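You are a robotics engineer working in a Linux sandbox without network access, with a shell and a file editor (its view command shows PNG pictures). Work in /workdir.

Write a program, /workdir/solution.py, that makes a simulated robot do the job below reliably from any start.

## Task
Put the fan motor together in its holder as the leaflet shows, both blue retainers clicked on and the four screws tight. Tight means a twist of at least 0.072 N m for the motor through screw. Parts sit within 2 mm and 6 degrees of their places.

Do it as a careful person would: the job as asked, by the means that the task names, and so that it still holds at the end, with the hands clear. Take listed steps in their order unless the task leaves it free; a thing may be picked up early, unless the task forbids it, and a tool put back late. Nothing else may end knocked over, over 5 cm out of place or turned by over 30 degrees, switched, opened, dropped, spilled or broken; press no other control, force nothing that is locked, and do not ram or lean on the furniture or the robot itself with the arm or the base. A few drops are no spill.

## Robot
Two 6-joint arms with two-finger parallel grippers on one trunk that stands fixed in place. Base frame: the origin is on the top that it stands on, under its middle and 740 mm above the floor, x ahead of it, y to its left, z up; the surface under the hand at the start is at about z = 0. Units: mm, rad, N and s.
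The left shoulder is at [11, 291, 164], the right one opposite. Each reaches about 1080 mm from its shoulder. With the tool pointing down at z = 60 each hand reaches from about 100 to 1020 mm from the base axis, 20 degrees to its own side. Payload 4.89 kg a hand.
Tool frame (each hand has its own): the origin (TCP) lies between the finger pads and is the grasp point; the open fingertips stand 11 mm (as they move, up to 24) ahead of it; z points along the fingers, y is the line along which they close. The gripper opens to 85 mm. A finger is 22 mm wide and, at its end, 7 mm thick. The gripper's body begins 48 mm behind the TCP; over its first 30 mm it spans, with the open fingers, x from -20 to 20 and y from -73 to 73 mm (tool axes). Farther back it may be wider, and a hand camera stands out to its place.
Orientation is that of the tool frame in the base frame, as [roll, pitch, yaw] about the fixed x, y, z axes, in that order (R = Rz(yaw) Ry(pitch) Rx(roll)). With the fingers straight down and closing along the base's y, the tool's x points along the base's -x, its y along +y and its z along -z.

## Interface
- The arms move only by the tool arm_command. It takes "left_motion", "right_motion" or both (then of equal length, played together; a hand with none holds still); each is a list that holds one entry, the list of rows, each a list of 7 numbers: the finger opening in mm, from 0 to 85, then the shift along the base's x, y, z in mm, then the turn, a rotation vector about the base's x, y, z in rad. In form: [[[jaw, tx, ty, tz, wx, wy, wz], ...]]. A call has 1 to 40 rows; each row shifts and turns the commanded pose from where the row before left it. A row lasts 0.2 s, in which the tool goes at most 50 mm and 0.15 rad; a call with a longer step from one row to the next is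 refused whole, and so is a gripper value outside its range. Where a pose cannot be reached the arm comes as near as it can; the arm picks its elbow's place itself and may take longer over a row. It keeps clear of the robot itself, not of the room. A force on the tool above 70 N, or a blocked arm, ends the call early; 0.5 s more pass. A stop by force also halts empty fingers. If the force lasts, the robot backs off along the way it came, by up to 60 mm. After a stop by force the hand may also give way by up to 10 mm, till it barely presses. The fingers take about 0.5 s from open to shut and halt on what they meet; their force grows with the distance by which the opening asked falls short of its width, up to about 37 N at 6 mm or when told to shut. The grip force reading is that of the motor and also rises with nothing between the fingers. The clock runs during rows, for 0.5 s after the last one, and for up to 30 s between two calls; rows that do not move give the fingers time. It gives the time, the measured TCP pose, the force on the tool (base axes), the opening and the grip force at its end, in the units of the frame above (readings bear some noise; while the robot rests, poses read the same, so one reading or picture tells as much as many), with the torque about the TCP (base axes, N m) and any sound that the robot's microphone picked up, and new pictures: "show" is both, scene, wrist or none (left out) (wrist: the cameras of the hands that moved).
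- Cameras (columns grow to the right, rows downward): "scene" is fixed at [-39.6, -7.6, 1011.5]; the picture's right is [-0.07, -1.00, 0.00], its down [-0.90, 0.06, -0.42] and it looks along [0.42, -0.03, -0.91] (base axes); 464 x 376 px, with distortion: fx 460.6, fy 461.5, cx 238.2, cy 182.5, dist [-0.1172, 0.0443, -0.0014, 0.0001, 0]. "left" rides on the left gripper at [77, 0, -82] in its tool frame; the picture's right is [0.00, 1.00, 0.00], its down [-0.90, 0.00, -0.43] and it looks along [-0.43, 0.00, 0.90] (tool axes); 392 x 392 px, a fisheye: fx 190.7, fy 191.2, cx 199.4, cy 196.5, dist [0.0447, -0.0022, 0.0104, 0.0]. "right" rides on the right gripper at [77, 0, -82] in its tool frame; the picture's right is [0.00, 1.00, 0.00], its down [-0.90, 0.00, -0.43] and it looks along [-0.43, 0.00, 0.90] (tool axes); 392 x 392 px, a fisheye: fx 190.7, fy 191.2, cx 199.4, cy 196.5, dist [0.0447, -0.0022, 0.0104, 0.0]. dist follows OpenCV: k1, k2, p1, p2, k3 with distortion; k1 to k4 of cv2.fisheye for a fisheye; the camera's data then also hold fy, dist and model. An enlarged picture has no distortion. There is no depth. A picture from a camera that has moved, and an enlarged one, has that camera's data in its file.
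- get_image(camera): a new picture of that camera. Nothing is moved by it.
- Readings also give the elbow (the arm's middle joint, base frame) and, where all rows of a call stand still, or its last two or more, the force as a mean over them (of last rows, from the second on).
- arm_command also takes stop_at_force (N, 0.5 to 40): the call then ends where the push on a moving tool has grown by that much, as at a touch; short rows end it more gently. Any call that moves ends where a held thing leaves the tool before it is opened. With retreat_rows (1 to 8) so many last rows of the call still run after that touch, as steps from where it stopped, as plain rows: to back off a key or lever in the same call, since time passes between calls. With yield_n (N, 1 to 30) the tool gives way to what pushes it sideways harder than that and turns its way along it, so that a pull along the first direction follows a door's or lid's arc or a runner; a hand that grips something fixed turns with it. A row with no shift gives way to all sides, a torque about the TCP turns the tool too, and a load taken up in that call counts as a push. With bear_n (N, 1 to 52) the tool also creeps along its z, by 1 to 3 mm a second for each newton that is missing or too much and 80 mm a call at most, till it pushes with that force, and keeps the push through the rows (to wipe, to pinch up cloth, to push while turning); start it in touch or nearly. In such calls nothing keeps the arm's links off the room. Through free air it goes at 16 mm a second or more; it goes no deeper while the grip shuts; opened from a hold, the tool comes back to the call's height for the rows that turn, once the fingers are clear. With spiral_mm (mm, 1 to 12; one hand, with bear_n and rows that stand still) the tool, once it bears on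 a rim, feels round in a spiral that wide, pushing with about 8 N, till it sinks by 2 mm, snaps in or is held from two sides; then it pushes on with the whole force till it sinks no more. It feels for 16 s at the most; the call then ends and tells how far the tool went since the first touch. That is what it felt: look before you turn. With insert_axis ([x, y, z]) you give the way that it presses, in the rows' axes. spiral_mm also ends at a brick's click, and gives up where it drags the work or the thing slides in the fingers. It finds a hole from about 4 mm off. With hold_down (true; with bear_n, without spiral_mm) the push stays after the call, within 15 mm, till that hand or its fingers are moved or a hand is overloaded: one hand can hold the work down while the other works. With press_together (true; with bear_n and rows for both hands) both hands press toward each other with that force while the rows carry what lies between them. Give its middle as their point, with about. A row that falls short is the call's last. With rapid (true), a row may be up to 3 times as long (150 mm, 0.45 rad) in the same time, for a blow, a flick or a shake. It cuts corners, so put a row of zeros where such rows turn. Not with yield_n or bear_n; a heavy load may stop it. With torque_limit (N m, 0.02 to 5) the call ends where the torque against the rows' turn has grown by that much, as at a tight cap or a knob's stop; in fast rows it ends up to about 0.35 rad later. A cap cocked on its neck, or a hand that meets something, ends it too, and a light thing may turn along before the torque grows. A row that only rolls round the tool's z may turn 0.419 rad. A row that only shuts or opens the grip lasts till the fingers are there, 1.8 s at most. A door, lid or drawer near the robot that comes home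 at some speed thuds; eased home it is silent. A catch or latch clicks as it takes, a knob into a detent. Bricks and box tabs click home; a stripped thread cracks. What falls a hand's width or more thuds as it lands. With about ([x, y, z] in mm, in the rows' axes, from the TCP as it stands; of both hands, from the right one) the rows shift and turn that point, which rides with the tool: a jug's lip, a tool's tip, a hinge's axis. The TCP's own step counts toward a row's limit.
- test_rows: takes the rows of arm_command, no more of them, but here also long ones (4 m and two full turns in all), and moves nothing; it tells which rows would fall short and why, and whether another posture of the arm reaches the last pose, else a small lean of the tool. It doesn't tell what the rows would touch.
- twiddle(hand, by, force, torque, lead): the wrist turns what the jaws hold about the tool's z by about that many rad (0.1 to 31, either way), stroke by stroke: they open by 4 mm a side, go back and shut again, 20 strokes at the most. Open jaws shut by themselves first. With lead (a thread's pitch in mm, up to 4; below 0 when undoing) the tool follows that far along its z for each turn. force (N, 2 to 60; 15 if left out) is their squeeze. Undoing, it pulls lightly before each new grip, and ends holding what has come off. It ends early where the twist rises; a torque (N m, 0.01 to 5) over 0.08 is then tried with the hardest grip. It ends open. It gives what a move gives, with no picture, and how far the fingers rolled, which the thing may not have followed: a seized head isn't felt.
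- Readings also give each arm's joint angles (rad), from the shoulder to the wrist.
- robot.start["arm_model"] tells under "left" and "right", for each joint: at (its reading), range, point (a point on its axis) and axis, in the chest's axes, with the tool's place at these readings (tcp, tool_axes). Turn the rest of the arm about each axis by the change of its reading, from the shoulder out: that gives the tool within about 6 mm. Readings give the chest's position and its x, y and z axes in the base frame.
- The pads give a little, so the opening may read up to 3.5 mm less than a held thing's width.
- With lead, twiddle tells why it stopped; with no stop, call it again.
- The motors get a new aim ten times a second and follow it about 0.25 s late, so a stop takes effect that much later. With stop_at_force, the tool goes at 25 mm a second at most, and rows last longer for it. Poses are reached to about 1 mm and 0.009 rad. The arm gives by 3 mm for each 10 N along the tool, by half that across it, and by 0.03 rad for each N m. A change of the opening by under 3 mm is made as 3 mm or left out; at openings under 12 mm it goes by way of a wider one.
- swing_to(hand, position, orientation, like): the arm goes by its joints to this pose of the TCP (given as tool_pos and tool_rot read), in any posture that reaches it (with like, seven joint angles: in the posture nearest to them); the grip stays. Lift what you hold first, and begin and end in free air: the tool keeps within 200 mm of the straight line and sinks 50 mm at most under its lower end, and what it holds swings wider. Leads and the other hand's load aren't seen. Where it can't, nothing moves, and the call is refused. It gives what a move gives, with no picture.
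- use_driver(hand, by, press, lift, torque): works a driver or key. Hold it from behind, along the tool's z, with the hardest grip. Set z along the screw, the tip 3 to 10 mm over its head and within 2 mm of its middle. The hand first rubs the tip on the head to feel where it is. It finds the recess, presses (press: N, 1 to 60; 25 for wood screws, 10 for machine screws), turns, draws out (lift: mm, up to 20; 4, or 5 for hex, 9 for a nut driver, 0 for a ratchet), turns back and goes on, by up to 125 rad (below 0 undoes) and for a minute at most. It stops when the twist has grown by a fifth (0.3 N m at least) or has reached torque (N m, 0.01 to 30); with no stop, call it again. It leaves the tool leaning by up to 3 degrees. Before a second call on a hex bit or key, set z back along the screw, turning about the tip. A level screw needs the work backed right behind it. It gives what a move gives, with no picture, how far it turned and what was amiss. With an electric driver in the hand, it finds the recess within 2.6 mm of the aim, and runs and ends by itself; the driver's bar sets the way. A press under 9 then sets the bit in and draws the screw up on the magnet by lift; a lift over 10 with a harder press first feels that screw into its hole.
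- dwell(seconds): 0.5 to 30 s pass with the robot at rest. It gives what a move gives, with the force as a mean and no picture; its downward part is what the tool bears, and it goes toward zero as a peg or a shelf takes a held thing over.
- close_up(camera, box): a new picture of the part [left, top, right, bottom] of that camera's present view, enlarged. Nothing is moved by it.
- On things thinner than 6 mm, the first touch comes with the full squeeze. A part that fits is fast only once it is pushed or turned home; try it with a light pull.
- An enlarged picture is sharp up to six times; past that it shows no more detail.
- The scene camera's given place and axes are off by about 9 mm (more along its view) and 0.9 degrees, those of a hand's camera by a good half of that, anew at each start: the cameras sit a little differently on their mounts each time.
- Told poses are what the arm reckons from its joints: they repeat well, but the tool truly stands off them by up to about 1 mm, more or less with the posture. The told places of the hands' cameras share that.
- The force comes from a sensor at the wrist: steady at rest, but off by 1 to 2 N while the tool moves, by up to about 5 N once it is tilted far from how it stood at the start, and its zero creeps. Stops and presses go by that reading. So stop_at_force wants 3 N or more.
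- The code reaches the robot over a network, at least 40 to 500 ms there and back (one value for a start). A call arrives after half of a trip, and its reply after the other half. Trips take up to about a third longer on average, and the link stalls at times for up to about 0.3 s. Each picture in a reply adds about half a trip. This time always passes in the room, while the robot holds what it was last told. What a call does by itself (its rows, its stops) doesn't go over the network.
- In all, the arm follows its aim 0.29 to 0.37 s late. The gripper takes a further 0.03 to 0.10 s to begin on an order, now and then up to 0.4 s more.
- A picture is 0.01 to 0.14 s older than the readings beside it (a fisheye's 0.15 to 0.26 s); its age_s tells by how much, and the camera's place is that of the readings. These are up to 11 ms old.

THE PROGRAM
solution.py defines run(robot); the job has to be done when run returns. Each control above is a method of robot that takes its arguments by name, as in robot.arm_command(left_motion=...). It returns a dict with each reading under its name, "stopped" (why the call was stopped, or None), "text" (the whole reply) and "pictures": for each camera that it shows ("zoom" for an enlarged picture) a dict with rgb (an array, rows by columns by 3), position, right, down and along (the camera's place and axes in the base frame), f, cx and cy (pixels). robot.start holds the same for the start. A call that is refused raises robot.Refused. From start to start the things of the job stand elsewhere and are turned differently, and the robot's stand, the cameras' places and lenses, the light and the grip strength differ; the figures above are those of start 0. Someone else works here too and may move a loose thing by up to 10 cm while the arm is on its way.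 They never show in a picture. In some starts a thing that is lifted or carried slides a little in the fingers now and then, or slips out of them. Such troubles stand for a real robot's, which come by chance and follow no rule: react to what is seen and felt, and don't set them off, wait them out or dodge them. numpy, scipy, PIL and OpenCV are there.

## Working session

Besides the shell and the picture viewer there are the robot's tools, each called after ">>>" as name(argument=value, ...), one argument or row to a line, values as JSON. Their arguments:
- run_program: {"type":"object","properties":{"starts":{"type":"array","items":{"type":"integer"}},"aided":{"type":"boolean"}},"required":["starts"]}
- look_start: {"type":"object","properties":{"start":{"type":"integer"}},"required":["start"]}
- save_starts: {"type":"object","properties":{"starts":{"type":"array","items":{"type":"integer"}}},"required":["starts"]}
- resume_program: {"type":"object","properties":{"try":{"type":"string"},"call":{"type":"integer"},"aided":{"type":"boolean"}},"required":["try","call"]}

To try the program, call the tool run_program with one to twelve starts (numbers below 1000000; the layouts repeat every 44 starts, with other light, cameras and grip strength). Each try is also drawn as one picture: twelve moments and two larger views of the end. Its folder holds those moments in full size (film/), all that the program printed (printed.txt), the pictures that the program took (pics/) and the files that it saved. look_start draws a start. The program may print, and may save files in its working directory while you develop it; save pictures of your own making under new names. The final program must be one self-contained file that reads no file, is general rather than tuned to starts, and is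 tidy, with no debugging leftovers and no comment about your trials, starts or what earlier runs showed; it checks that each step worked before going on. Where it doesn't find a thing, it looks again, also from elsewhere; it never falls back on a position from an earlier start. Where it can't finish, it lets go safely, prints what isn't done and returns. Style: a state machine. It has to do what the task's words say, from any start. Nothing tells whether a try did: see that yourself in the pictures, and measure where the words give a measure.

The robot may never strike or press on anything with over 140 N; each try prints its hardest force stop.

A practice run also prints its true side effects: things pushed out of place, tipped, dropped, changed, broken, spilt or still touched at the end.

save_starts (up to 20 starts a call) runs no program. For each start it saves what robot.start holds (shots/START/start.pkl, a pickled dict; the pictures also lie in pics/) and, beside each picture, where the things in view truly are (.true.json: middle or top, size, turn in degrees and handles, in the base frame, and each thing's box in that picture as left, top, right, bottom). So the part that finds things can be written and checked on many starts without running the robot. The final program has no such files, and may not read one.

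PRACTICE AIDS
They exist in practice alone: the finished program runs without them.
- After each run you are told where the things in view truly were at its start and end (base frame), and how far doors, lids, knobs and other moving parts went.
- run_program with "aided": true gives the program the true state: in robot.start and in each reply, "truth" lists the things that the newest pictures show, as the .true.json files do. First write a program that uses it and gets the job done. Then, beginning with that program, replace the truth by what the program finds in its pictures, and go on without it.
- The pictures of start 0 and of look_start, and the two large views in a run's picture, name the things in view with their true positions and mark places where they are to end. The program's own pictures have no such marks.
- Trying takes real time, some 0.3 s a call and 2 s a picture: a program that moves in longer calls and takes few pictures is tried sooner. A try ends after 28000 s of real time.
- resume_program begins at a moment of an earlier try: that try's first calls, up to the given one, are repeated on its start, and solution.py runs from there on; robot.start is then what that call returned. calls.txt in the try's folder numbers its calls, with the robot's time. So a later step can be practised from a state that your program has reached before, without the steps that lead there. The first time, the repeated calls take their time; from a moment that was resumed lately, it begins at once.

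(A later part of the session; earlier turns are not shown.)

View /workdir/t.png

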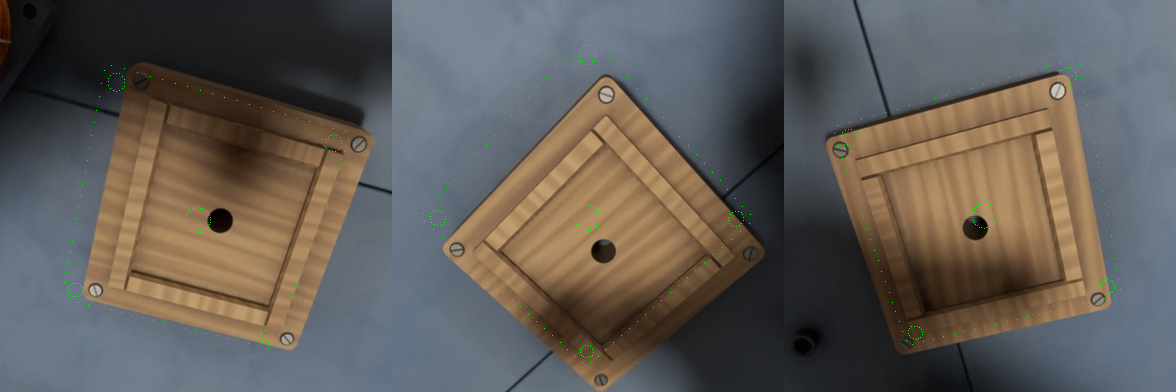

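View /workdir/runs/022_start3/film.png

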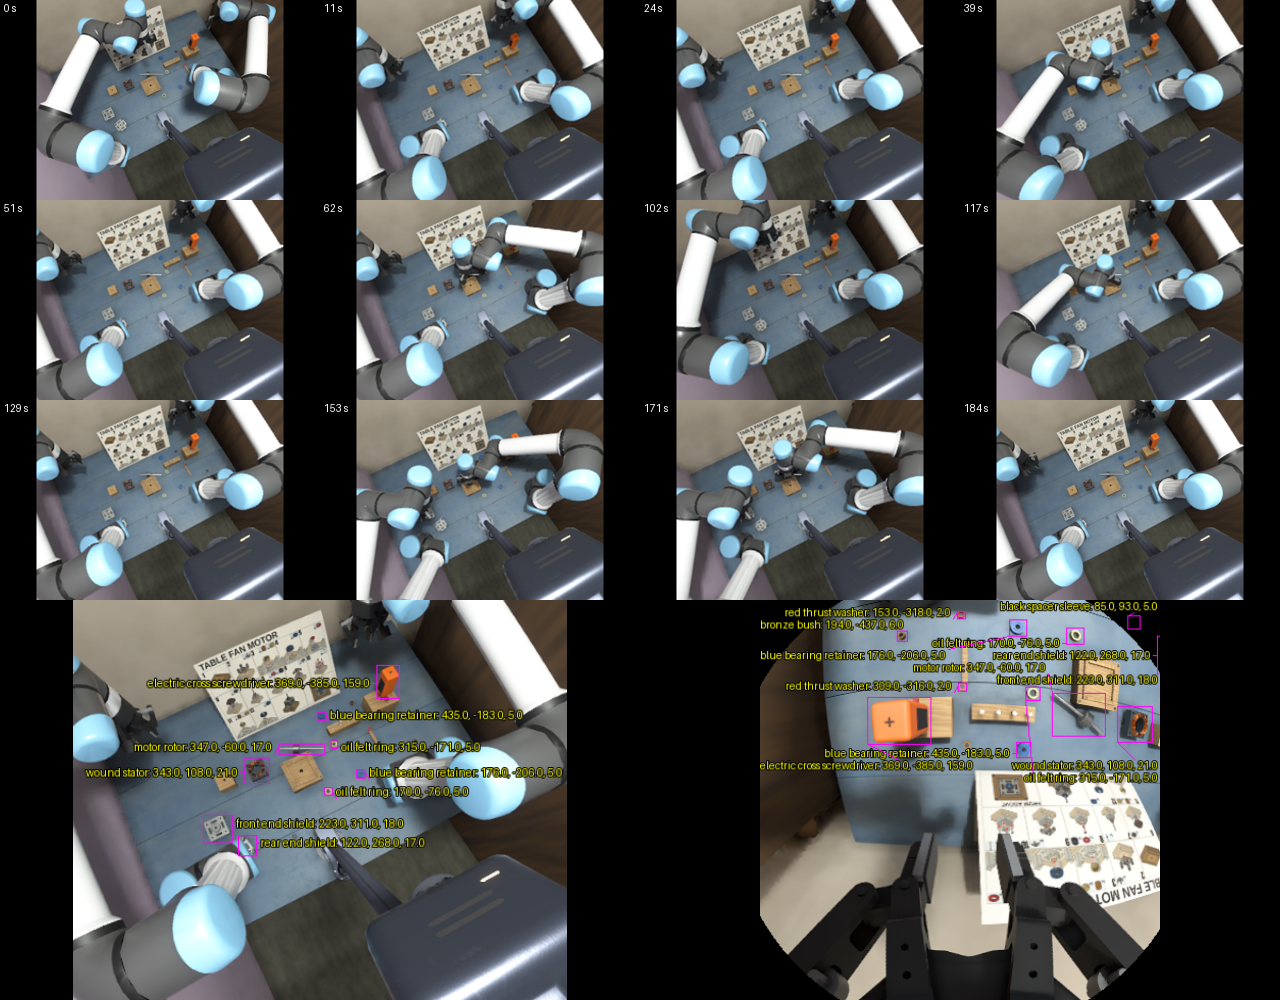

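```bash
cd /workdir && wc -l src/* dev/* && cat build.sh && cat src/a_geometry.py src/b_vision.py
```

```text
    167 src/a_geometry.py
    182 src/b_vision.py
    198 src/c_things.py
    244 src/d_hands.py
    377 src/e_bench.py
    208 src/f_job.py
     14 dev/NOTES.md
     57 dev/base0.py
      0 dev/cal0.pkl
     96 dev/cand0.pkl
     99 dev/cand1.pkl
     90 dev/cand2.pkl
    101 dev/cand3.pkl
     88 dev/cand4.pkl
     85 dev/cand5.pkl
    110 dev/cand6.pkl
    104 dev/cand7.pkl
     98 dev/cand8.pkl
     64 dev/cand9.pkl
    234 dev/core.py
     29 dev/devtools.py
     24 dev/e1.py
     31 dev/e10.py
     18 dev/e11.py
     24 dev/e12.py
     18 dev/e13.py
     15 dev/e14.py
     41 dev/e2.py
     27 dev/e3.py
     27 dev/e4.py
     13 dev/e4lib.py
     16 dev/e5.py
     28 dev/e6.py
     15 dev/e7.py
     15 dev/e8.py
     20 dev/e9.py
      7 dev/ed.py
     20 dev/g1.py
     23 dev/g2.py
     20 dev/g3.py
     23 dev/g4.py
     20 dev/g5.py
     41 dev/lab.py
     34 dev/m1.py
     31 dev/m2.py
     14 dev/m3.py
     25 dev/m4.py
     15 dev/m5.py
     16 dev/m6.py
     10 dev/m7.py
     12 dev/off.py
     19 dev/prof.py
      8 dev/rawproj.py
     20 dev/s1.py
     24 dev/s2.py
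     14 dev/s3.py
     85 dev/tail.py
     52 dev/truth20.pkl
     87 dev/vis0.py
   3597 total
#!/bin/sh
cd /workdir
if [ "$1" = final ]; then cat src/[a-z]_*.py > solution.py; else cat src/[a-z]_*.py dev/tail.py > solution.py; fi
python -m py_compile solution.py && wc -l solution.py
import heapq
import itertools
from dataclasses import dataclass, replace
from enum import Enum

import cv2
import numpy as np
from numpy.lib.stride_tricks import sliding_window_view
from scipy.spatial.distance import cdist
from scipy.spatial.transform import Rotation

PI = np.pi
UP = np.array([0.0, 0.0, 1.0])


class Trouble(Exception):
    """A step did not go as planned; the state machine decides what follows."""


# ---------------------------------------------------------------- geometry
# A pose is a 4 x 4 matrix; lengths are in mm, angles in rad.

def norm(v):
    return float(np.linalg.norm(v))


def unit(v):
    return v / (np.linalg.norm(v, axis=-1, keepdims=True) + 1e-12)


def wrap(angle, period=2 * PI):
    return (angle + period / 2) % period - period / 2


def at(xy, z):
    return np.array([xy[0], xy[1], z], float)


def turn(vector):
    return cv2.Rodrigues(np.array(vector, float))[0]


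def posed(position, yaw=0.0, tilt=0.0):
    """The pose at position whose z is tilted towards the azimuth yaw."""
    pose = np.eye(4)
    pose[:3, :3], pose[:3, 3] = turn([0, 0, yaw]) @ turn([0, tilt, 0]), position
    return pose


def tool_pose(position, yaw, lean=0.0):
    """Fingers down, turned by yaw, then leant about their closing line (> 0: camera low)."""
    return posed(position, yaw, PI - lean)


def yaw_and_lean(tool):
    yaw = np.arctan2(-tool[0, 1], tool[1, 1])
    return yaw, np.arctan2(tool[0, 2] * np.cos(yaw) + tool[1, 2] * np.sin(yaw), -tool[2, 2])


def shifted(pose, shift):
    pose = pose.copy()
    pose[:3, 3] += shift
    return pose


def apply(pose, points):
    return np.asarray(points, float) @ pose[:3, :3].T + pose[:3, 3]


def inverse(pose):
    return np.linalg.inv(pose)


def nudged(pose, change, frame):
    """The pose shifted by change[:3] and turned by change[3:6], along and about frame's axes."""
    move = posed(change[:3])
    move[:3, :3] = turn(change[3:6])
    return frame @ move @ inverse(frame) @ pose


def yaw_of(pose):
    return np.arctan2(pose[1, 0], pose[0, 0])


def tilt_of(pose):
    return np.arccos(np.clip(pose[2, 2], -1, 1))


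def grid(*ranges):
    return np.array(list(itertools.product(*ranges)), float)


# An outline is an array of edge points, one row each: x, y, z and the edge's direction.

def circle(radius, z, centre=(0.0, 0.0), n=None):
    n = n or 4 * int(2.5 + radius / 2)
    a = 2 * PI * (np.arange(n) + 0.5) / n
    return np.stack([centre[0] + radius * np.cos(a), centre[1] + radius * np.sin(a),
                     np.full(n, z), -np.sin(a), np.cos(a), np.zeros(n)], 1)


def line(a, b, n=None):
    a, b = np.array(a, float), np.array(b, float)
    n = n or int(2 + norm(b - a) / 6)
    t = (np.arange(n)[:, None] + 0.5) / n
    return np.hstack([a + (b - a) * t, np.tile(unit(b - a), (n, 1))])


def rectangle(half_x, half_y, z, centre=(0.0, 0.0)):
    corners = [(centre[0] + i * half_x, centre[1] + k * half_y, z)
               for i, k in ((1, 1), (-1, 1), (-1, -1), (1, -1), (1, 1))]
    return np.vstack([line(a, b) for a, b in zip(corners, corners[1:])])


def placed(outline, pose):
    return np.hstack([apply(pose, outline[:, :3]), outline[:, 3:] @ pose[:3, :3].T])


def fourfold(*pieces):
    return np.vstack([placed(np.vstack(pieces), posed(0.0, k * PI / 2)) for k in range(4)])


class Shape:
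    """What a camera sees of a thing: fixed edges, and those of a solid of revolution about z,
    whose profile is a list of (radius, height) corners."""

    def __init__(self, *edges, profile=(), hidden=(), skin=None):
        self.profile = np.array(profile, float).reshape(-1, 2)
        rims = [circle(*corner) for corner in profile if corner[0] > 0 and corner not in hidden]
        self.edges = np.vstack([*edges, *rims])
        self.middle = self.edges[:, :3].mean(0)
        self.section = np.zeros((2300, 330), np.uint8)
        if profile:
            cv2.fillPoly(self.section, [np.int32(self.profile * 10 + 10.5)], 1)
            self.section = cv2.erode(self.section, np.ones((3, 3)))
        sides = zip(self.profile, np.roll(self.profile, 1, 0))
        self.skin = skin if skin is not None else np.vstack(
            [circle(*(a + b) / 2) for a, b in sides if norm(a - b) > 1 and a[0] + b[0] > 0])

    def showing(self, points, eye):
        steps = np.geomspace(0.4, 70, 24)[:, None]
        sight = points[:, None, :3] + unit(eye - points[:, None, :3]) * steps
        row = np.clip(sight[..., 2] * 10 + 10.5, 0, 2299).astype(int)
        column = np.clip(np.hypot(sight[..., 0], sight[..., 1]) * 10 + 10.5, 0, 329).astype(int)
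        return points[~self.section[row, column].any(1)]

    def outline(self, pose, eye):
        """The edges that show from eye with the thing at pose, in the thing's own frame."""
        eye = apply(inverse(pose), eye)
        pieces, distance = [self.edges], norm(eye[:2])
        for (r, low), (r2, high) in zip(self.profile, self.profile[1:]):
            if r == r2 and high > low + 2 and distance > r + 5:
                for a in np.arctan2(eye[1], eye[0]) + np.arccos(r / distance) * np.array([1, -1]):
                    ends = [(r * np.cos(a), r * np.sin(a), z) for z in (low, high)]
                    pieces.append(line(*ends, n=int(2 + (high - low) / 3)))
        return self.showing(np.vstack(pieces), eye)


def ring(inner, outer, height, inner_bevel, outer_bevel):
    i, o = inner_bevel, outer_bevel
    return Shape(profile=[(inner, i), (inner + i, 0), (outer - o, 0), (outer, o), (outer, height - o),
                          (outer - o, height), (inner + i, height), (inner, height - i)])


def block(half_x, half_y, height, *details):
    skin = rectangle(0.7 * half_x, 0.7 * half_y, height)
    return Shape(rectangle(half_x, half_y, height), *details, skin=skin)


# ---------------------------------------------------------------- pictures

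def fingertip(opening):
    """How far the fingertips stand ahead of the TCP."""
    return np.sqrt(57.5 ** 2 - (opening / 2 - 5.5) ** 2) - 33.0


def camera_pose(data):
    u, _, vt = np.linalg.svd(np.array([data["right"], data["down"], data["along"]], float).T)
    pose = posed(data["position"])
    pose[:3, :3] = u @ vt
    return pose


class Picture:
    """An enlarged picture of a hand's camera, with the hand's pose and opening at the time."""

    def __init__(self, data, hand):
        self.rgb = np.asarray(data["rgb"], np.float32)
        self.smooth = cv2.GaussianBlur(self.rgb, (0, 0), 0.7)
        self.f, self.centre = data["f"], np.array([data["cx"], data["cy"]])
        self.told, self.hand = camera_pose(data), hand
        self.told_tool, self.opening = hand.told, hand.opening
        self.correct()

    def correct(self):
        """Takes over the hand's present calibration."""
        self.tool = shifted(self.told_tool, self.hand.shift)
        self.camera = shifted(self.told, self.hand.shift - self.hand.bias) @ self.hand.mount
        self.eye = self.camera[:3, 3]

    def project(self, points):
        v = (np.asarray(points, float) - self.eye) @ self.camera[:3, :3]
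        return self.centre + self.f * v[..., :2] / np.maximum(v[..., 2:], 1.0)

    def pixel_size(self, point):
        return norm(point - self.eye) / self.f

    def inside(self, pixels):
        return ((pixels > 1) & (pixels < np.array(self.rgb.shape[1::-1]) - 2)).all(-1)

    def shows(self, points):
        """Which points are in the picture and not behind the hand's own fingers."""
        tool = inverse(self.tool)
        p, eye = apply(tool, points)[:, None], apply(tool, self.eye)
        share = (p[..., :1] - np.array([[-11], [0], [11]])) / (p[..., :1] - eye[0] + 1e-6)
        sight = p + (eye - p) * np.clip(share, 0, 1)
        back = fingertip(self.opening) - sight[..., 2]
        aside = np.abs(sight[..., 1]) - self.opening / 2
        finger = (back > -1) & (aside > -0.3) & (aside < np.where(back > 17, 33, 9))
        behind = ((finger | (back > 68)) & (np.abs(sight[..., 0]) < 11.1)).any(1)
        return self.inside(self.project(points)) & ~behind

    def outline(self, shape, pose):
        outline = shape.outline(pose, self.eye)
        return outline[self.shows(apply(pose, outline[:, :3]))]

    def sample(self, pixels):
        q = np.asarray(pixels, np.float32)
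        return cv2.remap(self.smooth, q[..., 0], q[..., 1], cv2.INTER_LINEAR,
                         borderMode=cv2.BORDER_REPLICATE)

    def edges(self, outline, reach):
        """For each outline point the edge found across it: its pixel, normal and weight."""
        uv = self.project(outline[:, :3])
        along = unit(self.project(outline[:, :3] + 0.1 * outline[:, 3:]) - uv)
        normal = along[:, ::-1] * [-1, 1]
        steps = np.arange(-reach - 1, reach + 1.01, 0.5)
        across = uv[:, None] + normal[:, None] * steps[None, :, None]
        profile = sum(self.sample(across + along[:, None] * side) for side in (-1.5, 0, 1.5)) / 3
        slope = np.linalg.norm(profile[:, 2:] - profile[:, :-2], axis=2)
        peak = (slope[:, 1:-1] >= slope[:, 2:]) & (slope[:, 1:-1] > slope[:, :-2])
        score = slope[:, 1:-1] * peak * np.exp(-0.5 * (steps[2:-2] / (0.7 * reach)) ** 2)
        i, k = np.arange(len(uv)), score.argmax(1) + 1
        a, b, c = slope[i, k - 1], slope[i, k], slope[i, k + 1]
        shift = steps[k + 1] + 0.5 * np.clip(0.5 * (a - c) / np.minimum(a - 2 * b + c, -1e-6), -1, 1)
        contrast = b / (profile[i, k + 1].mean(1) + 20)
        weight = (score.max(1) > 0) * (contrast > 0.04) * np.minimum(contrast / 0.15, 1)
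        return uv + normal * shift[:, None], normal, weight

    def edge_field(self, pixels, spacing):
        """The edges at a grid of pixels that lie spacing apart: complex numbers whose angle is
        twice that of the edge's normal, and whose length is near 1 on a clear edge."""
        blurred = cv2.GaussianBlur(self.rgb, (0, 0), max(0.4 * spacing, 0.5))
        image = cv2.remap(blurred, *np.float32(pixels).transpose(2, 0, 1), cv2.INTER_LINEAR)
        first, second = (cv2.Sobel(np.log(image + 25), cv2.CV_32F, *order, scale=1 / 8)
                         for order in ((0, 1), (1, 0)))
        gradient = first + 1j * second
        valid = cv2.erode(np.uint8(self.inside(pixels)), np.ones((3, 3)))
        return valid * (gradient ** 2).sum(2) / ((np.abs(gradient) ** 2).sum(2) + 0.003)

    def tint(self, shape, pose):
        """The thing's colour against the table round it: redness, yellowness and brightness."""
        skin = apply(pose, shape.showing(shape.skin, apply(inverse(pose), self.eye))[:, :3])
        radius = np.linalg.norm(shape.edges[:, :2], axis=1).max()
        table = np.vstack([circle(radius + gap, 0, pose[:2, 3])[:, :3] for gap in (6, 14, 30)])
        colours = [np.log(self.sample(self.project(p[self.shows(p)])[None])[0] + 12)
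                   if self.shows(p).any() else np.zeros((1, 3)) for p in (skin, table)]
        own, ground = (c @ np.array([[1, -1, 0], [0, 1, -1], [0, 1, 0]]).T for c in colours)
        ground = ground[ground[:, :2].sum(1) <= np.median(ground[:, :2].sum(1))]
        return np.median(own, 0) - np.median(ground, 0)


def adjust(pictures, shape, pose_of, spread, reaches, near=0.8):
    """Finds the parameters (0 give or take spread) that lay the shape on the pictures' edges.

    Returns them, and the share of the outline that then lies near an edge (pixels)."""
    spread = np.array(spread, float)
    free, x, share = np.flatnonzero(spread), np.zeros(len(spread)), 0.0
    for reach in reaches:
        pose = pose_of(x)
        outlines = [(picture, picture.outline(shape, pose)) for picture in pictures]
        seen = [(picture, outline[:, :3], *picture.edges(placed(outline, pose), reach))
                for picture, outline in outlines if len(outline) > 8]
        if not seen:
            return x, 0.0

        def misses(x):
            pose = pose_of(x)
            return np.concatenate([((picture.project(apply(pose, points)) - pixel) * normal).sum(1)
                                   for picture, points, pixel, normal, _ in seen])

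        found, miss = np.concatenate([s[4] for s in seen]), misses(x)
        slopes = 100 * np.stack([misses(x + trial / 100) - miss for trial in np.diag(spread)[free]], 1)
        step = np.zeros(len(free))
        for _ in range(6):
            weight = 0.3 * found / (1 + ((miss + slopes @ step) / max(0.4, reach / 5)) ** 2)
            step = -np.linalg.solve((slopes.T * weight) @ slopes + np.eye(len(free)),
                                    (slopes.T * weight) @ miss + x[free] / spread[free])
        x[free] += step * spread[free]
        share = float(np.mean(np.sqrt(found) * (np.abs(misses(x)) < near)))
    return x, share


def fit(pictures, shape, pose, spread, reach=1.5, frame=None):
    """The shape's pose, from a guess that is within reach (mm), and the share of its edges found.

    spread: how far the guess may be off along and about the axes of frame."""
    frame = posed(apply(pose, shape.middle)) if frame is None else frame
    size = pictures[0].pixel_size(apply(pose, shape.middle))
    reaches = [*np.geomspace(max(reach / size, 2), 2, 5), max(1.5, 0.25 / size)]
    x, share = adjust(pictures, shape, lambda x: nudged(pose, x, frame), spread, reaches,
                      max(0.8, 0.2 / size))
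    return nudged(pose, x, frame), share


def search(picture, shape, poses, half, scale, count=1):
    """Slides each of the poses level by up to half; gives the best (score, pose) of count places."""
    n, eye, centre = int(half / scale), picture.eye, apply(poses[0], shape.middle)
    traces = []
    for pose in poses:
        outline = placed(shape.outline(pose, eye), pose)
        p, q = (eye + (v - eye) * (centre[2] - eye[2]) / (v[:, 2:] - eye[2])
                for v in (outline[:, :3], outline[:, :3] + 0.1 * outline[:, 3:]))
        weights = np.complex64(-(unit((q - p)[:, :2]) @ [1, -1j]) ** 2 / len(p))
        traces.append((np.rint((p - centre)[:, :2] / scale).astype(int), weights))
    margin = max(np.abs(cells).max() for cells, _ in traces)
    steps = np.arange(-margin - n, margin + n + 1) * scale
    level = centre + np.stack(np.meshgrid(steps, steps, [0.0], indexing="ij"), -1)[:, :, 0]
    field = picture.edge_field(picture.project(level), scale / picture.pixel_size(centre))
    windows = sliding_window_view(np.complex64(field), (2 * n + 1, 2 * n + 1))
    scores = np.array([np.tensordot(weights, windows[tuple((cells + margin).T)], 1).real
                       for cells, weights in traces])
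    best = scores.max(0)
    peaks = np.argwhere(best == cv2.dilate(best, np.ones((9, 9))))
    return [(float(best[i, k]), shifted(poses[scores[:, i, k].argmax()], at([i - n, k - n], 0) * scale))
            for i, k in peaks[np.argsort(-best[tuple(peaks.T)])[:count]]]


def rate(picture, shape, pose, moves, scale):
    """How well the outline lies on the picture's edges after each of many small moves of the pose."""
    spacing = max(scale / picture.pixel_size(apply(pose, shape.middle)), 1)
    columns, rows = (np.arange(0, size, spacing) for size in picture.rgb.shape[1::-1])
    field = picture.edge_field(np.stack(np.meshgrid(columns, rows), -1), spacing)
    outline = placed(picture.outline(shape, pose), pose)
    p, q = (picture.project(v @ moves[:, :3, :3].transpose(0, 2, 1) + moves[:, None, :3, 3])
            for v in (outline[:, :3], outline[:, :3] + 0.1 * outline[:, 3:]))
    cells = np.clip(np.rint(p / spacing), 0, [len(columns) - 1, len(rows) - 1]).astype(int)
    match = -(unit(q - p) @ [-1j, 1]) ** 2 * field[cells[..., 1], cells[..., 0]]
    return match.real.sum(1) / max(len(outline), 20)
```

```bash
cd /workdir && cat src/c_things.py
```

```text
# ---------------------------------------------------------------- the things of the job
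# A thing's frame has its origin in the middle of its foot and z along its axis.

@dataclass
class Grip:
    """How a part is taken: its width, the heights on its axis at which the pads may begin, how far
    they reach past that, the angles between the fingers and the axis in which it can be fitted,
    the opening asked, and the room left between the fingers while they come down."""
    width: float
    heights: tuple
    depth: float
    angles: tuple = (0.0,)
    squeeze: float = 0.0
    spare: float = 9.0


@dataclass(eq=False)
class Kind:
    """A sort of thing. boxes: (half x, half y, bottom, top) of what it fills; period: its symmetry
    about z (0: round); tint: bounds on its redness, yellowness and brightness against the table;
    rests: the (tilt, height of its origin) in which it may lie, the usual ones first; head: what
    shows of it when it stands in a hole. A thing without a grip stays where it is."""
    name: str
    shape: Shape
    boxes: list
    period: float = 0.0
    tint: tuple = ((-9, -9, -9), (9, 9, 9))
    grip: Grip = None
    rests: tuple = ((0.0, 0.0),)
    usual: int = 1
    head: Shape = None

    @property
    def height(self):
        return max(box[3] for box in self.boxes)

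    @property
    def radius(self):
        return max(max(box[:2]) for box in self.boxes)

    @property
    def span(self):
        """How far it reaches from its middle."""
        return np.hypot(self.radius, self.radius if self.period else self.height / 2)


@dataclass(eq=False)
class Thing:
    kind: Kind
    pose: np.ndarray
    score: float = 1.0

    @property
    def middle(self):
        return apply(self.pose, [0, 0, self.kind.height / 2])

    @property
    def top(self):
        rise, slant = self.pose[2, 2], np.sin(tilt_of(self.pose))
        return self.pose[2, 3] + max(max(low * rise, top * rise) + x * slant for x, _, low, top in self.kind.boxes)

    def distance(self, points):
        """How far the points are from the thing (below 0 inside)."""
        p, nearest = apply(inverse(self.pose), points), np.inf
        for half_x, half_y, bottom, top in self.kind.boxes:
            level = (np.abs(p[..., :2]) - (half_x, half_y) if self.kind.period
                     else np.linalg.norm(p[..., :2], axis=-1, keepdims=True) - half_x)
            out = np.concatenate([level, np.maximum(bottom - p[..., 2:], p[..., 2:] - top)], -1)
            nearest = np.minimum(nearest, np.linalg.norm(np.maximum(out, 0), axis=-1)
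                                 + np.minimum(out.max(-1), 0))
        return nearest


def ring_kind(name, shape, tint, grip):
    radius, height = shape.profile.max(0)
    rests = [(tilt, radius * np.sin(tilt)) for tilt in np.radians([0, 90, 20, 40, 60])]
    return Kind(name, shape, [(radius, radius, 0, height)], 0.0, tint, grip, rests)


def shield(top, *edges):
    """An end shield: the edges of a quarter of it, and its bearing cup, whose rim is at top."""
    cup = [(4.75, top - 15), (15, top - 15), (15, top - 0.45), (14.55, top), (13.2, top),
           (12.5, top - 0.8), (12.5, top - 5), (5.7, top - 5), (4.75, top - 5.9)]
    slot = rectangle(4, 11, top - 10.9, (23, 0))
    return Shape(fourfold(slot, *edges), profile=cup, hidden=[cup[k] for k in (0, 1, 3, 5, 6)])


HOLES = 24.5 * np.array([[1, 1], [-1, -1], [-1, 1], [1, -1]])
SCREW_PLACES = np.array([[0, y, 4] for y in (45, 15, -15, -45)], float)
WOOD = ((0.15, 0.25, -1.2), (1.1, 1.3, 9))
GREY = ((-0.2, -0.2, -9), (0.3, 0.3, 9))
SLANTS = tuple(np.radians([45, 60, 30]))

HOLDER = Kind("holder", block(55, 55, 30, circle(5.85, 30, n=32), fourfold(circle(3.6, 30.2, (49, 49)))),
              [(55, 55, 0, 31), (44, 44, 0, 35)], PI / 2, WOOD)
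SCREW_BLOCK = Kind("screw block", block(15, 62, 32), [(15, 62, 0, 32)], PI, WOOD)
ROTOR_STAND = Kind("rotor stand", block(28, 28, 40, circle(4.3, 40)), [(28, 28, 0, 40)], PI / 2, WOOD)
DRIVER_STAND = Kind("driver stand", block(35, 53, 69.5, circle(5.4, 69.5)), [(35, 53, 0, 70)], PI, WOOD)
BATTEN = Kind("batten", block(45, 5.5, 9), [(45, 5.5, 0, 9)], PI, WOOD)
SHEET = [(-5, -210, 110), (-5, -210, 4), (-5, 210, 4), (-5, 210, 110)]
LEAFLET = Kind("leaflet", Shape(*map(line, SHEET, SHEET[1:]), skin=line((-5, -200, 8), (-5, 200, 8))),
               [(5, 212, 0, 324)], 2 * PI, ((0.06, 0.06, -9), (9, 9, 9)), rests=[(np.radians(35), 0.0)])
PEDESTAL = Kind("robot's foot", None, [(80, 80, 0, 100)])

REAR_SHIELD = Kind(
    "rear end shield",
    shield(15, line([34, -16, 4.1], [34, 16, 4.1]), circle(5.9, 29.7, HOLES[0]), circle(2.35, 29.3, HOLES[0])),
    [(34, 34, 0, 34)], PI / 2, GREY, Grip(29, (15,), 8.5))
FRONT_SHIELD = Kind(
    "front end shield", shield(35, line([34, -28, 24.1], [34, 28, 24.1]), circle(2.75, 24.1, HOLES[0])),
    [(34, 34, 0, 24.5), (15, 15, 0, 35)], PI / 2, GREY, Grip(29, (35,), 8.5))
WINDING = [(19.5, 31), (28, 31), (28, 37), (25.5, 41), (22, 41), (19.5, 37)]
STATOR = Kind(
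    "stator", Shape(fourfold(line([31, -26, 30.6], [31, 26, 30.6]), circle(2.8, 30.6, HOLES[0])),
                    profile=WINDING, hidden=WINDING, skin=circle(24, 41.5)),
    [(31, 31, 0, 31), (28, 28, 0, 42)], PI / 2, ((0.4, 0.2, -9), (9, 9, 9)), Grip(62, (31,), 14, spare=12))
SHAFT = [(0, 0), (2.7, 0), (4, 1.4), (4, 51.6), (15.8, 51.6), (17, 53.1), (17, 71.7), (15.8, 73.2),
         (4, 73.2), (4, 154.6), (2.7, 156), (0, 156)]
ROTOR = Kind(
    "rotor", Shape(profile=SHAFT, hidden=[SHAFT[k] for k in (1, 3, 8, 10)]),
    [(4, 4, 0, 156), (17, 17, 51.5, 73.5)], 0.0, GREY, Grip(8, (114, 128, 144), 12, SLANTS, spare=16),
    [(PI / 2, 17), (np.radians(98.5), 27.2), (np.radians(77), 4),
     *((tilt, 4 * np.sin(tilt)) for tilt in np.radians([7, 20, 35, 50, 65]))], usual=2,
    head=Shape(profile=[(0, 135), (4, 135), *SHAFT[-3:]], hidden=[(4, 135)]))
SCREW_HEAD = [(4.5, 47.7), (4.5, 50.4), (3.3, 52), (0, 52)]
SCREW = Kind(
    "screw", Shape(profile=[(0, 0), (1.5, 0), (2.1, 0.6), (2.1, 47.7), *SCREW_HEAD]),
    [(2.1, 2.1, 0, 52), (4.5, 4.5, 47.7, 52)], 0.0, GREY, Grip(8.8, (52,), 8, (0.0, *SLANTS)),
    [(np.radians(87.2), 2.1)], head=Shape(profile=[(0, 47.7), *SCREW_HEAD]))
PATCH = [(-21.1, y, z) for y, z in ((13.2, 124.8), (13.2, 189.5), (-13.2, 189.5), (-13.2, 124.8))]
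LABEL = np.vstack([line(a, b, 16) for a, b in zip(PATCH, PATCH[1:] + PATCH[:1])])
CROSS = fourfold(line([1.1, 1.1, 220], [5, 1.1, 220], 5), line([1.1, -1.1, 220], [5, -1.1, 220], 5))
BODY = [(3.1, 86), (12, 92), (21, 118), (20.9, 220), (0, 220)]
DRIVER = Kind(
    "driver", Shape(LABEL, profile=[(0, 0), (0.5, 0), (2.5, 5), (2.5, 19), (3.1, 19), *BODY],
                    hidden=[(2.5, 19), (3.1, 19), *BODY]),
    [(3.2, 3.2, 0, 86), (22, 22, 86, 220)], 2 * PI, grip=Grip(42, (220,), 42, spare=18),
    head=Shape(LABEL, CROSS, skin=CROSS))
CAP = [(13, 0), (15, 0), (15, 9.05), (14.55, 9.5), (10.5, 9.5), (10.5, 10.6), (10.1, 11), (8.9, 11),
       (8.5, 10.4), (8.5, 9.5), (5.5, 9.5), (4.75, 8.7), (4.75, 8), (5.3, 7.5), (13, 7.5)]
RETAINER = ring_kind("retainer", Shape(profile=CAP, hidden=[CAP[k] for k in (3, 4, 6, 7, 9, 10)]),
                     ((-9, -9, -9), (0.06, -0.03, 9)), Grip(29.7, (9.5,), 6.5))
BUSH = ring_kind("bush", ring(4.25, 7, 12, 0.9, 0.45), ((0.15, 0.3, -1.5), (0.9, 9, 0.3)), Grip(14, (12,), 5.7))
FELT = ring_kind("felt ring", ring(7.4, 12, 10, 0.8, 0.45), ((0.05, 0.25, -0.5), (0.4, 9, 9)),
                 Grip(24, (10,), 3.8, squeeze=23))
WASHER = ring_kind("washer", ring(4.3, 8, 4, 0.8, 0.4), ((0.35, -0.2, -9), (9, 0.3, 9)),
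                   Grip(16, (4,), 3.5, squeeze=13, spare=7))
SLEEVE = ring_kind("sleeve", ring(4.3, 7, 10, 0.8, 0.4), ((-0.2, -0.2, -9), (0.25, 0.22, -0.15)),
                   Grip(13.8, (10,), 5))

FIXTURES = [DRIVER_STAND, SCREW_BLOCK, ROTOR_STAND, BATTEN]
LOOSE = [STATOR, FRONT_SHIELD, REAR_SHIELD, ROTOR, RETAINER, FELT, WASHER, BUSH, SLEEVE, SCREW]


def resting_poses(kind, rests, scale):
    """The ways the kind may lie, each with its middle over the origin."""
    poses = []
    for tilt, z in rests:
        sweep = kind.span * (1 if kind.period else np.sin(tilt)) if kind.grip else 0
        period = kind.period if tilt == 0 else 2 * PI
        for yaw in np.arange(0, period, min(3.2 * scale / sweep, 0.5)) if sweep else [0.0]:
            pose = posed([0, 0, z], yaw, tilt)
            poses.append(shifted(pose, -at(Thing(kind, pose).middle, 0)))
    return poses


def looseness(kind, pose):
    """How far a thing that lies about like pose may be off it: along x, y, z, then about them."""
    if not kind.grip:
        return 3, 3, 0, 0, 0, 0.01
    if tilt_of(pose) < 0.01:
        return 3, 3, 0, 0, 0, 0.1 * bool(kind.period)
    return 3, 3, 0.3, 0.02, 0.02, 0.1


def spot(picture, kind, centre, half, rests, count=1):
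    """The likeliest things of the kind whose middle is within half of centre."""
    scale = max(min(kind.span / 24, 1.8), min(picture.pixel_size(at(centre, 0)), 0.8))
    poses = [shifted(pose, at(centre, 0)) for pose in resting_poses(kind, rests, scale)]
    things = []
    for score, pose in search(picture, kind.shape, poses, half + scale, scale, count):
        if score > 0.25:
            pose, share = fit([picture], kind.shape, pose, looseness(kind, pose), 2 * scale)
            tint = picture.tint(kind.shape, pose)
            if ((tint > kind.tint[0]) & (tint < kind.tint[1])).all():
                things.append(Thing(kind, pose, (score + share) / 2))
    return things


def measure(pictures, kind, pose, half, spread):
    """The thing that stands within half of pose, turned about the same way."""
    shape = kind.head if kind.head and tilt_of(pose) < 0.05 else kind.shape
    scale = max(min(kind.radius / 20, 1.0), pictures[0].pixel_size(apply(pose, shape.middle)))
    score, pose = search(pictures[0], shape, [pose], half, scale)[0]
    pose, share = fit(pictures, shape, pose, spread, 3 * scale)
    return Thing(kind, pose, (score + share) / 2)
```

```bash
cd /workdir && cat src/d_hands.py
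```

```text
# ---------------------------------------------------------------- hands
# Balls are rows of x, y, z and radius.

def finger_balls(opening):
    across = opening / 2 + np.array([1, 6.5])
    return grid(np.linspace(-10, 10, 6), [*across, *-across], fingertip(opening) - np.array([1, 5, 11, 17]), [1])


def gripper_balls(opening):
    """Balls that fill the gripper and its camera, in the tool's frame."""
    half = opening / 2
    links = grid([-5, 5], half + np.array([7, 17, 25]), fingertip(opening) - np.array([26, 36, 46]), [8])
    side = np.vstack([links, grid([0], [20, max(half + 15, 45)], [-45, -65], [24])])
    rest = [[0, 0, -95, 48], [0, 0, -140, 48], [0, 0, -190, 48], [50, 0, -92, 26], [77, 0, -82, 28]]
    return np.vstack([finger_balls(opening), side, side * [1, -1, 1, 1], rest])


def filling_balls(kind):
    return np.vstack([grid(np.linspace(-x, x, 3 + int(x / 7)), np.linspace(-y, y, 3 + int(y / 7)),
                           np.linspace(low, top, 2 + int((top - low) / 20)), [0])
                      for x, y, low, top in kind.boxes])


def carried(balls, pose):
    return np.hstack([apply(pose, balls[:, :3]), balls[:, 3:]])


def lowest(balls):
    return (balls[:, 2] - balls[:, 3]).min()


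def gap(balls, things):
    return min([(thing.distance(balls[:, :3]) - balls[:, 3]).min() for thing in things], default=np.inf)


def apart(balls, others):
    return (cdist(balls[:, :3], others[:, :3]) - balls[:, 3:] - others[:, 3]).min()


@dataclass(eq=False)
class Posture:
    heading: float
    roll: float
    links: np.ndarray


class Hand:
    """One arm with its gripper and camera. Poses are in the frame that both hands share."""

    def __init__(self, robot, side):
        self.robot, self.side, self.reply = robot, side, robot.start
        self.outward = 1 if side == "left" else -1
        self.base = np.add(robot.start["chest position"], robot.start["arm_model"][side]["point"][0])
        self.mount, self.bias, self.shift = np.eye(4), np.zeros(3), np.zeros(3)
        self.lens = robot.start["pictures"][side]
        self.lens_pose = inverse(self.told) @ camera_pose(self.lens)
        self.jaw = 85.0
        self.load = None    # the thing in the fingers, with its pose in the tool's frame
        self.heard = ""

    @property
    def told(self):
        pose = posed(self.reply[f"{self.side}_tool_pos"])
        pose[:3, :3] = Rotation.from_euler("xyz", self.reply[f"{self.side}_tool_rot"]).as_matrix()
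        return pose

    @property
    def pose(self):
        return shifted(self.told, self.shift)

    @property
    def opening(self):
        return float(self.reply[f"{self.side}_gripper_width"])

    @property
    def tips(self):
        """The height of the fingers' lowest point."""
        return lowest(carried(finger_balls(self.opening), self.pose))

    @property
    def foot(self):
        """Where the foot of the held thing is."""
        return (self.pose @ self.load.pose)[:3, 3]

    def posture(self, tool):
        """How the arm stands with its tool at that pose; None out of reach."""
        wrist = tool[:3, 3] - 242 * tool[:3, 2]
        out = (wrist - self.base)[:2]
        if norm(out) < 190:
            return None
        heading = np.arctan2(out[1], out[0]) + self.outward * np.arcsin(134 / norm(out))
        ahead, left = turn([0, 0, heading]).T[:2]
        inward = -self.outward * left
        knuckle = wrist - 100 * unit(np.cross(tool[:3, 2], left))
        x, z = (knuckle - self.base) @ ahead, knuckle[2] - self.base[2]
        length = np.hypot(x, z)
        roll = np.arctan2(-left @ tool[:3, 0], left @ tool[:3, 1])
        if not 156 < length < 800 or abs(roll) > 3.02:
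            return None
        rise = np.arctan2(z, x) + np.arccos((425 ** 2 + length ** 2 - 392 ** 2) / (2 * 425 * length))
        elbow = self.base + 425 * (np.cos(rise) * ahead + np.sin(rise) * UP)
        centres = np.vstack([np.linspace(self.base, elbow, 6) + 138 * inward,
                             np.linspace(elbow + 7 * inward, knuckle - 127 * inward, 6), knuckle, wrist])
        return Posture(heading, roll, np.hstack([centres, np.full((len(centres), 1), 60)]))

    def sweep(self, poses, anyhow=False):
        """Balls that fill the arm and its load at all of the poses; None if one is out of reach."""
        postures = [self.posture(pose) for pose in poses]
        if None in postures and not anyhow:
            return None
        balls = gripper_balls(max(self.opening, self.jaw))
        if self.load:
            balls = np.vstack([balls, carried(filling_balls(self.load.kind), self.load.pose)])
        return np.vstack([carried(balls, pose) for pose in poses] + [p.links for p in postures if p])

    def effort(self, tool):
        """What a pose costs: the way there, a stretched or cramped arm, a wrist near the end of its
        range, and links that stand out beyond the robot's side, where the room isn't known."""
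        posture = self.posture(tool)
        if not posture:
            return np.inf
        way = np.abs(self.coordinates(tool) - self.coordinates(self.pose)) @ [0.002, 0.002, 0, 0.7, 0.7]
        reach = norm((posture.links[-1, :3] - self.base)[:2])
        beyond = np.abs(posture.links[:, 1]).max() - abs(self.base[1]) - 60
        return (way + max(reach - 450, 0) / 50 + max(260 - reach, 0) / 15
                + 15 * max(abs(posture.roll) - 2.5, 0) + max(beyond, 0) / 4)

    def coordinates(self, tool):
        """x, y, z, the yaw counted the way that keeps the wrist within its range, and the lean."""
        yaw, lean = yaw_and_lean(tool)
        out, posture = tool[:3, 3] - self.base, self.posture(tool)
        near = posture.heading + posture.roll if posture else np.arctan2(out[1], out[0])
        return np.array([*tool[:3, 3], near + wrap(yaw - near), lean])

    def path(self, corners, step, swing=0.13):
        """Tool poses through the corners, at most step (mm) and swing (rad) apart."""
        poses = corners[:1]
        for a, b in itertools.pairwise(map(self.coordinates, corners)):
            n = int(max(1, np.ceil(norm((b - a)[:3]) / step), np.ceil(np.abs(b - a)[3:].sum() / swing)))
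            poses += [tool_pose(v[:3], *v[3:]) for v in np.linspace(a, b, n + 1)[1:]]
        return poses

    def rows(self, corners, step, swing=0.13):
        return [[float(v) for v in (self.jaw, *(b - a)[:3, 3],
                                    *Rotation.from_matrix(b[:3, :3] @ a[:3, :3].T).as_rotvec())]
                for a, b in itertools.pairwise(self.path([self.pose, *corners], step, swing))]

    def steps(self, shift, step):
        n = int(np.ceil(norm(shift) / step)) or 1
        return [[float(v) for v in (self.jaw, *(shift / n), 0, 0, 0)] for _ in range(n)]

    def still(self, count):
        return self.steps(np.zeros(3), 1) * count

    def objection(self, corners):
        """Why the robot could not go through the corners; empty if it could."""
        text = self.robot.test_rows(**{f"{self.side}_motion": [self.rows(corners, 120, 0.5)[:40]]})["text"]
        return text if "fall short" in text else ""

    def note(self, reply):
        self.reply = reply
        self.heard += str(reply.get("heard") or "")
        return reply["stopped"] or ""

    def play(self, rows, **options):
        """Returns whether a touch ended the rows; any other stop is trouble."""
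        for first in range(0, len(rows), 40):
            motion = {f"{self.side}_motion": [rows[first:first + 40]]}
            stopped = self.note(self.robot.arm_command(**motion, **options))
            if "as much as was asked" in stopped:
                return True
            if stopped:
                raise Trouble(f"the {self.side} hand was stopped: {stopped}")
        return False

    def move(self, *corners):
        """Goes through the corners, with a short halt at each so that none is cut."""
        self.play(self.rows([corner for corner in corners for _ in range(2)], 35))
        if norm((self.pose - corners[-1])[:3, 3]) > 8:
            raise Trouble(f"the {self.side} hand fell short of its aim")

    def slide(self, shift, step=15.0):
        self.play(self.steps(shift, step) + self.still(1))

    def feel(self, shift, force, step):
        """Moves by shift, or till it touches with force; returns whether it touched."""
        return self.play(self.steps(shift, step), stop_at_force=force)

    def settle(self, target, point=(0, 0, 0), tolerance=0.45):
        """Brings point (in the tool's frame) to target with small corrections."""
        for _ in range(5):
            miss = target - apply(self.pose, point)
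            if norm(miss[:2]) < tolerance and abs(miss[2]) < 1:
                return
            self.slide(miss)

    def grip(self, opening):
        self.jaw = float(min(opening, 85))
        self.play(self.still(2))

    def look(self, point, radius):
        """An enlarged picture of what lies within radius of point."""
        lens, v = self.lens, apply(inverse(self.pose @ self.lens_pose @ self.mount), point)
        off_axis = max(norm(v[:2]), 1e-6)
        angle = np.arctan2(off_axis, v[2])
        angle *= 1 + sum(k * angle ** (2 * i + 2) for i, k in enumerate(lens["dist"]))
        middle = np.array([lens["cx"], lens["cy"]]) + lens["f"] * angle * v[:2] / off_axis
        size = np.array(np.shape(lens["rgb"])[1::-1])
        half = np.clip(lens["f"] * np.arctan(radius / norm(v)), size[0] / 12, size[0] / 2.6)
        middle = np.clip(middle, half, size - half)
        box = [int(round(k)) for k in (*(middle - half), *(middle + half))]
        return Picture(self.robot.close_up(camera=self.side, box=box)["pictures"]["zoom"], self)

    def calibrate(self, pictures, holder):
        """Fits the camera's mount to pictures of the holder taken all round; returns its pose."""
        self.bias = at(np.mean([(p.told - p.told_tool @ self.lens_pose)[:2, 3] for p in pictures[:3]], 0), 0)
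        mount, frame = self.mount, posed(holder[:3, 3])

        def pose_of(x):
            self.mount = mount @ nudged(np.eye(4), x[:6], np.eye(4))
            for picture in pictures:
                picture.correct()
            return nudged(holder, [x[6], x[7], 0, 0, 0, x[8]], frame)

        spread = [6, 6, 8, 0.01, 0.01, 0.01, 10, 10, 0.01]
        x, share = adjust(pictures, HOLDER.shape, pose_of, spread, [24, 16, 10, 6, 4, 2.5, 2, 2])
        if share < 0.5:
            self.mount = mount
            raise Trouble(f"the {self.side} camera does not agree with the holder")
        return pose_of(x)

    def check_load(self):
        """Measures how the held thing sits in the fingers."""
        kind = self.load.kind
        held = Thing(kind, self.pose @ self.load.pose)
        picture = self.look(held.middle, kind.span + 8)
        pads = self.pose @ posed([0, 0, fingertip(self.opening) - kind.grip.depth / 2])
        spread = 1.5, 0.5, 0.2, 0.01, 0.02 * (kind.height > 45), 0.03 * bool(kind.period)
        pose, share = fit([picture], kind.shape, held.pose, spread, 2.0, pads)
        self.load = Thing(kind, inverse(self.pose) @ pose, share)
        if share < 0.25:
            raise Trouble(f"the {kind.name} is not where the fingers took it")
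```

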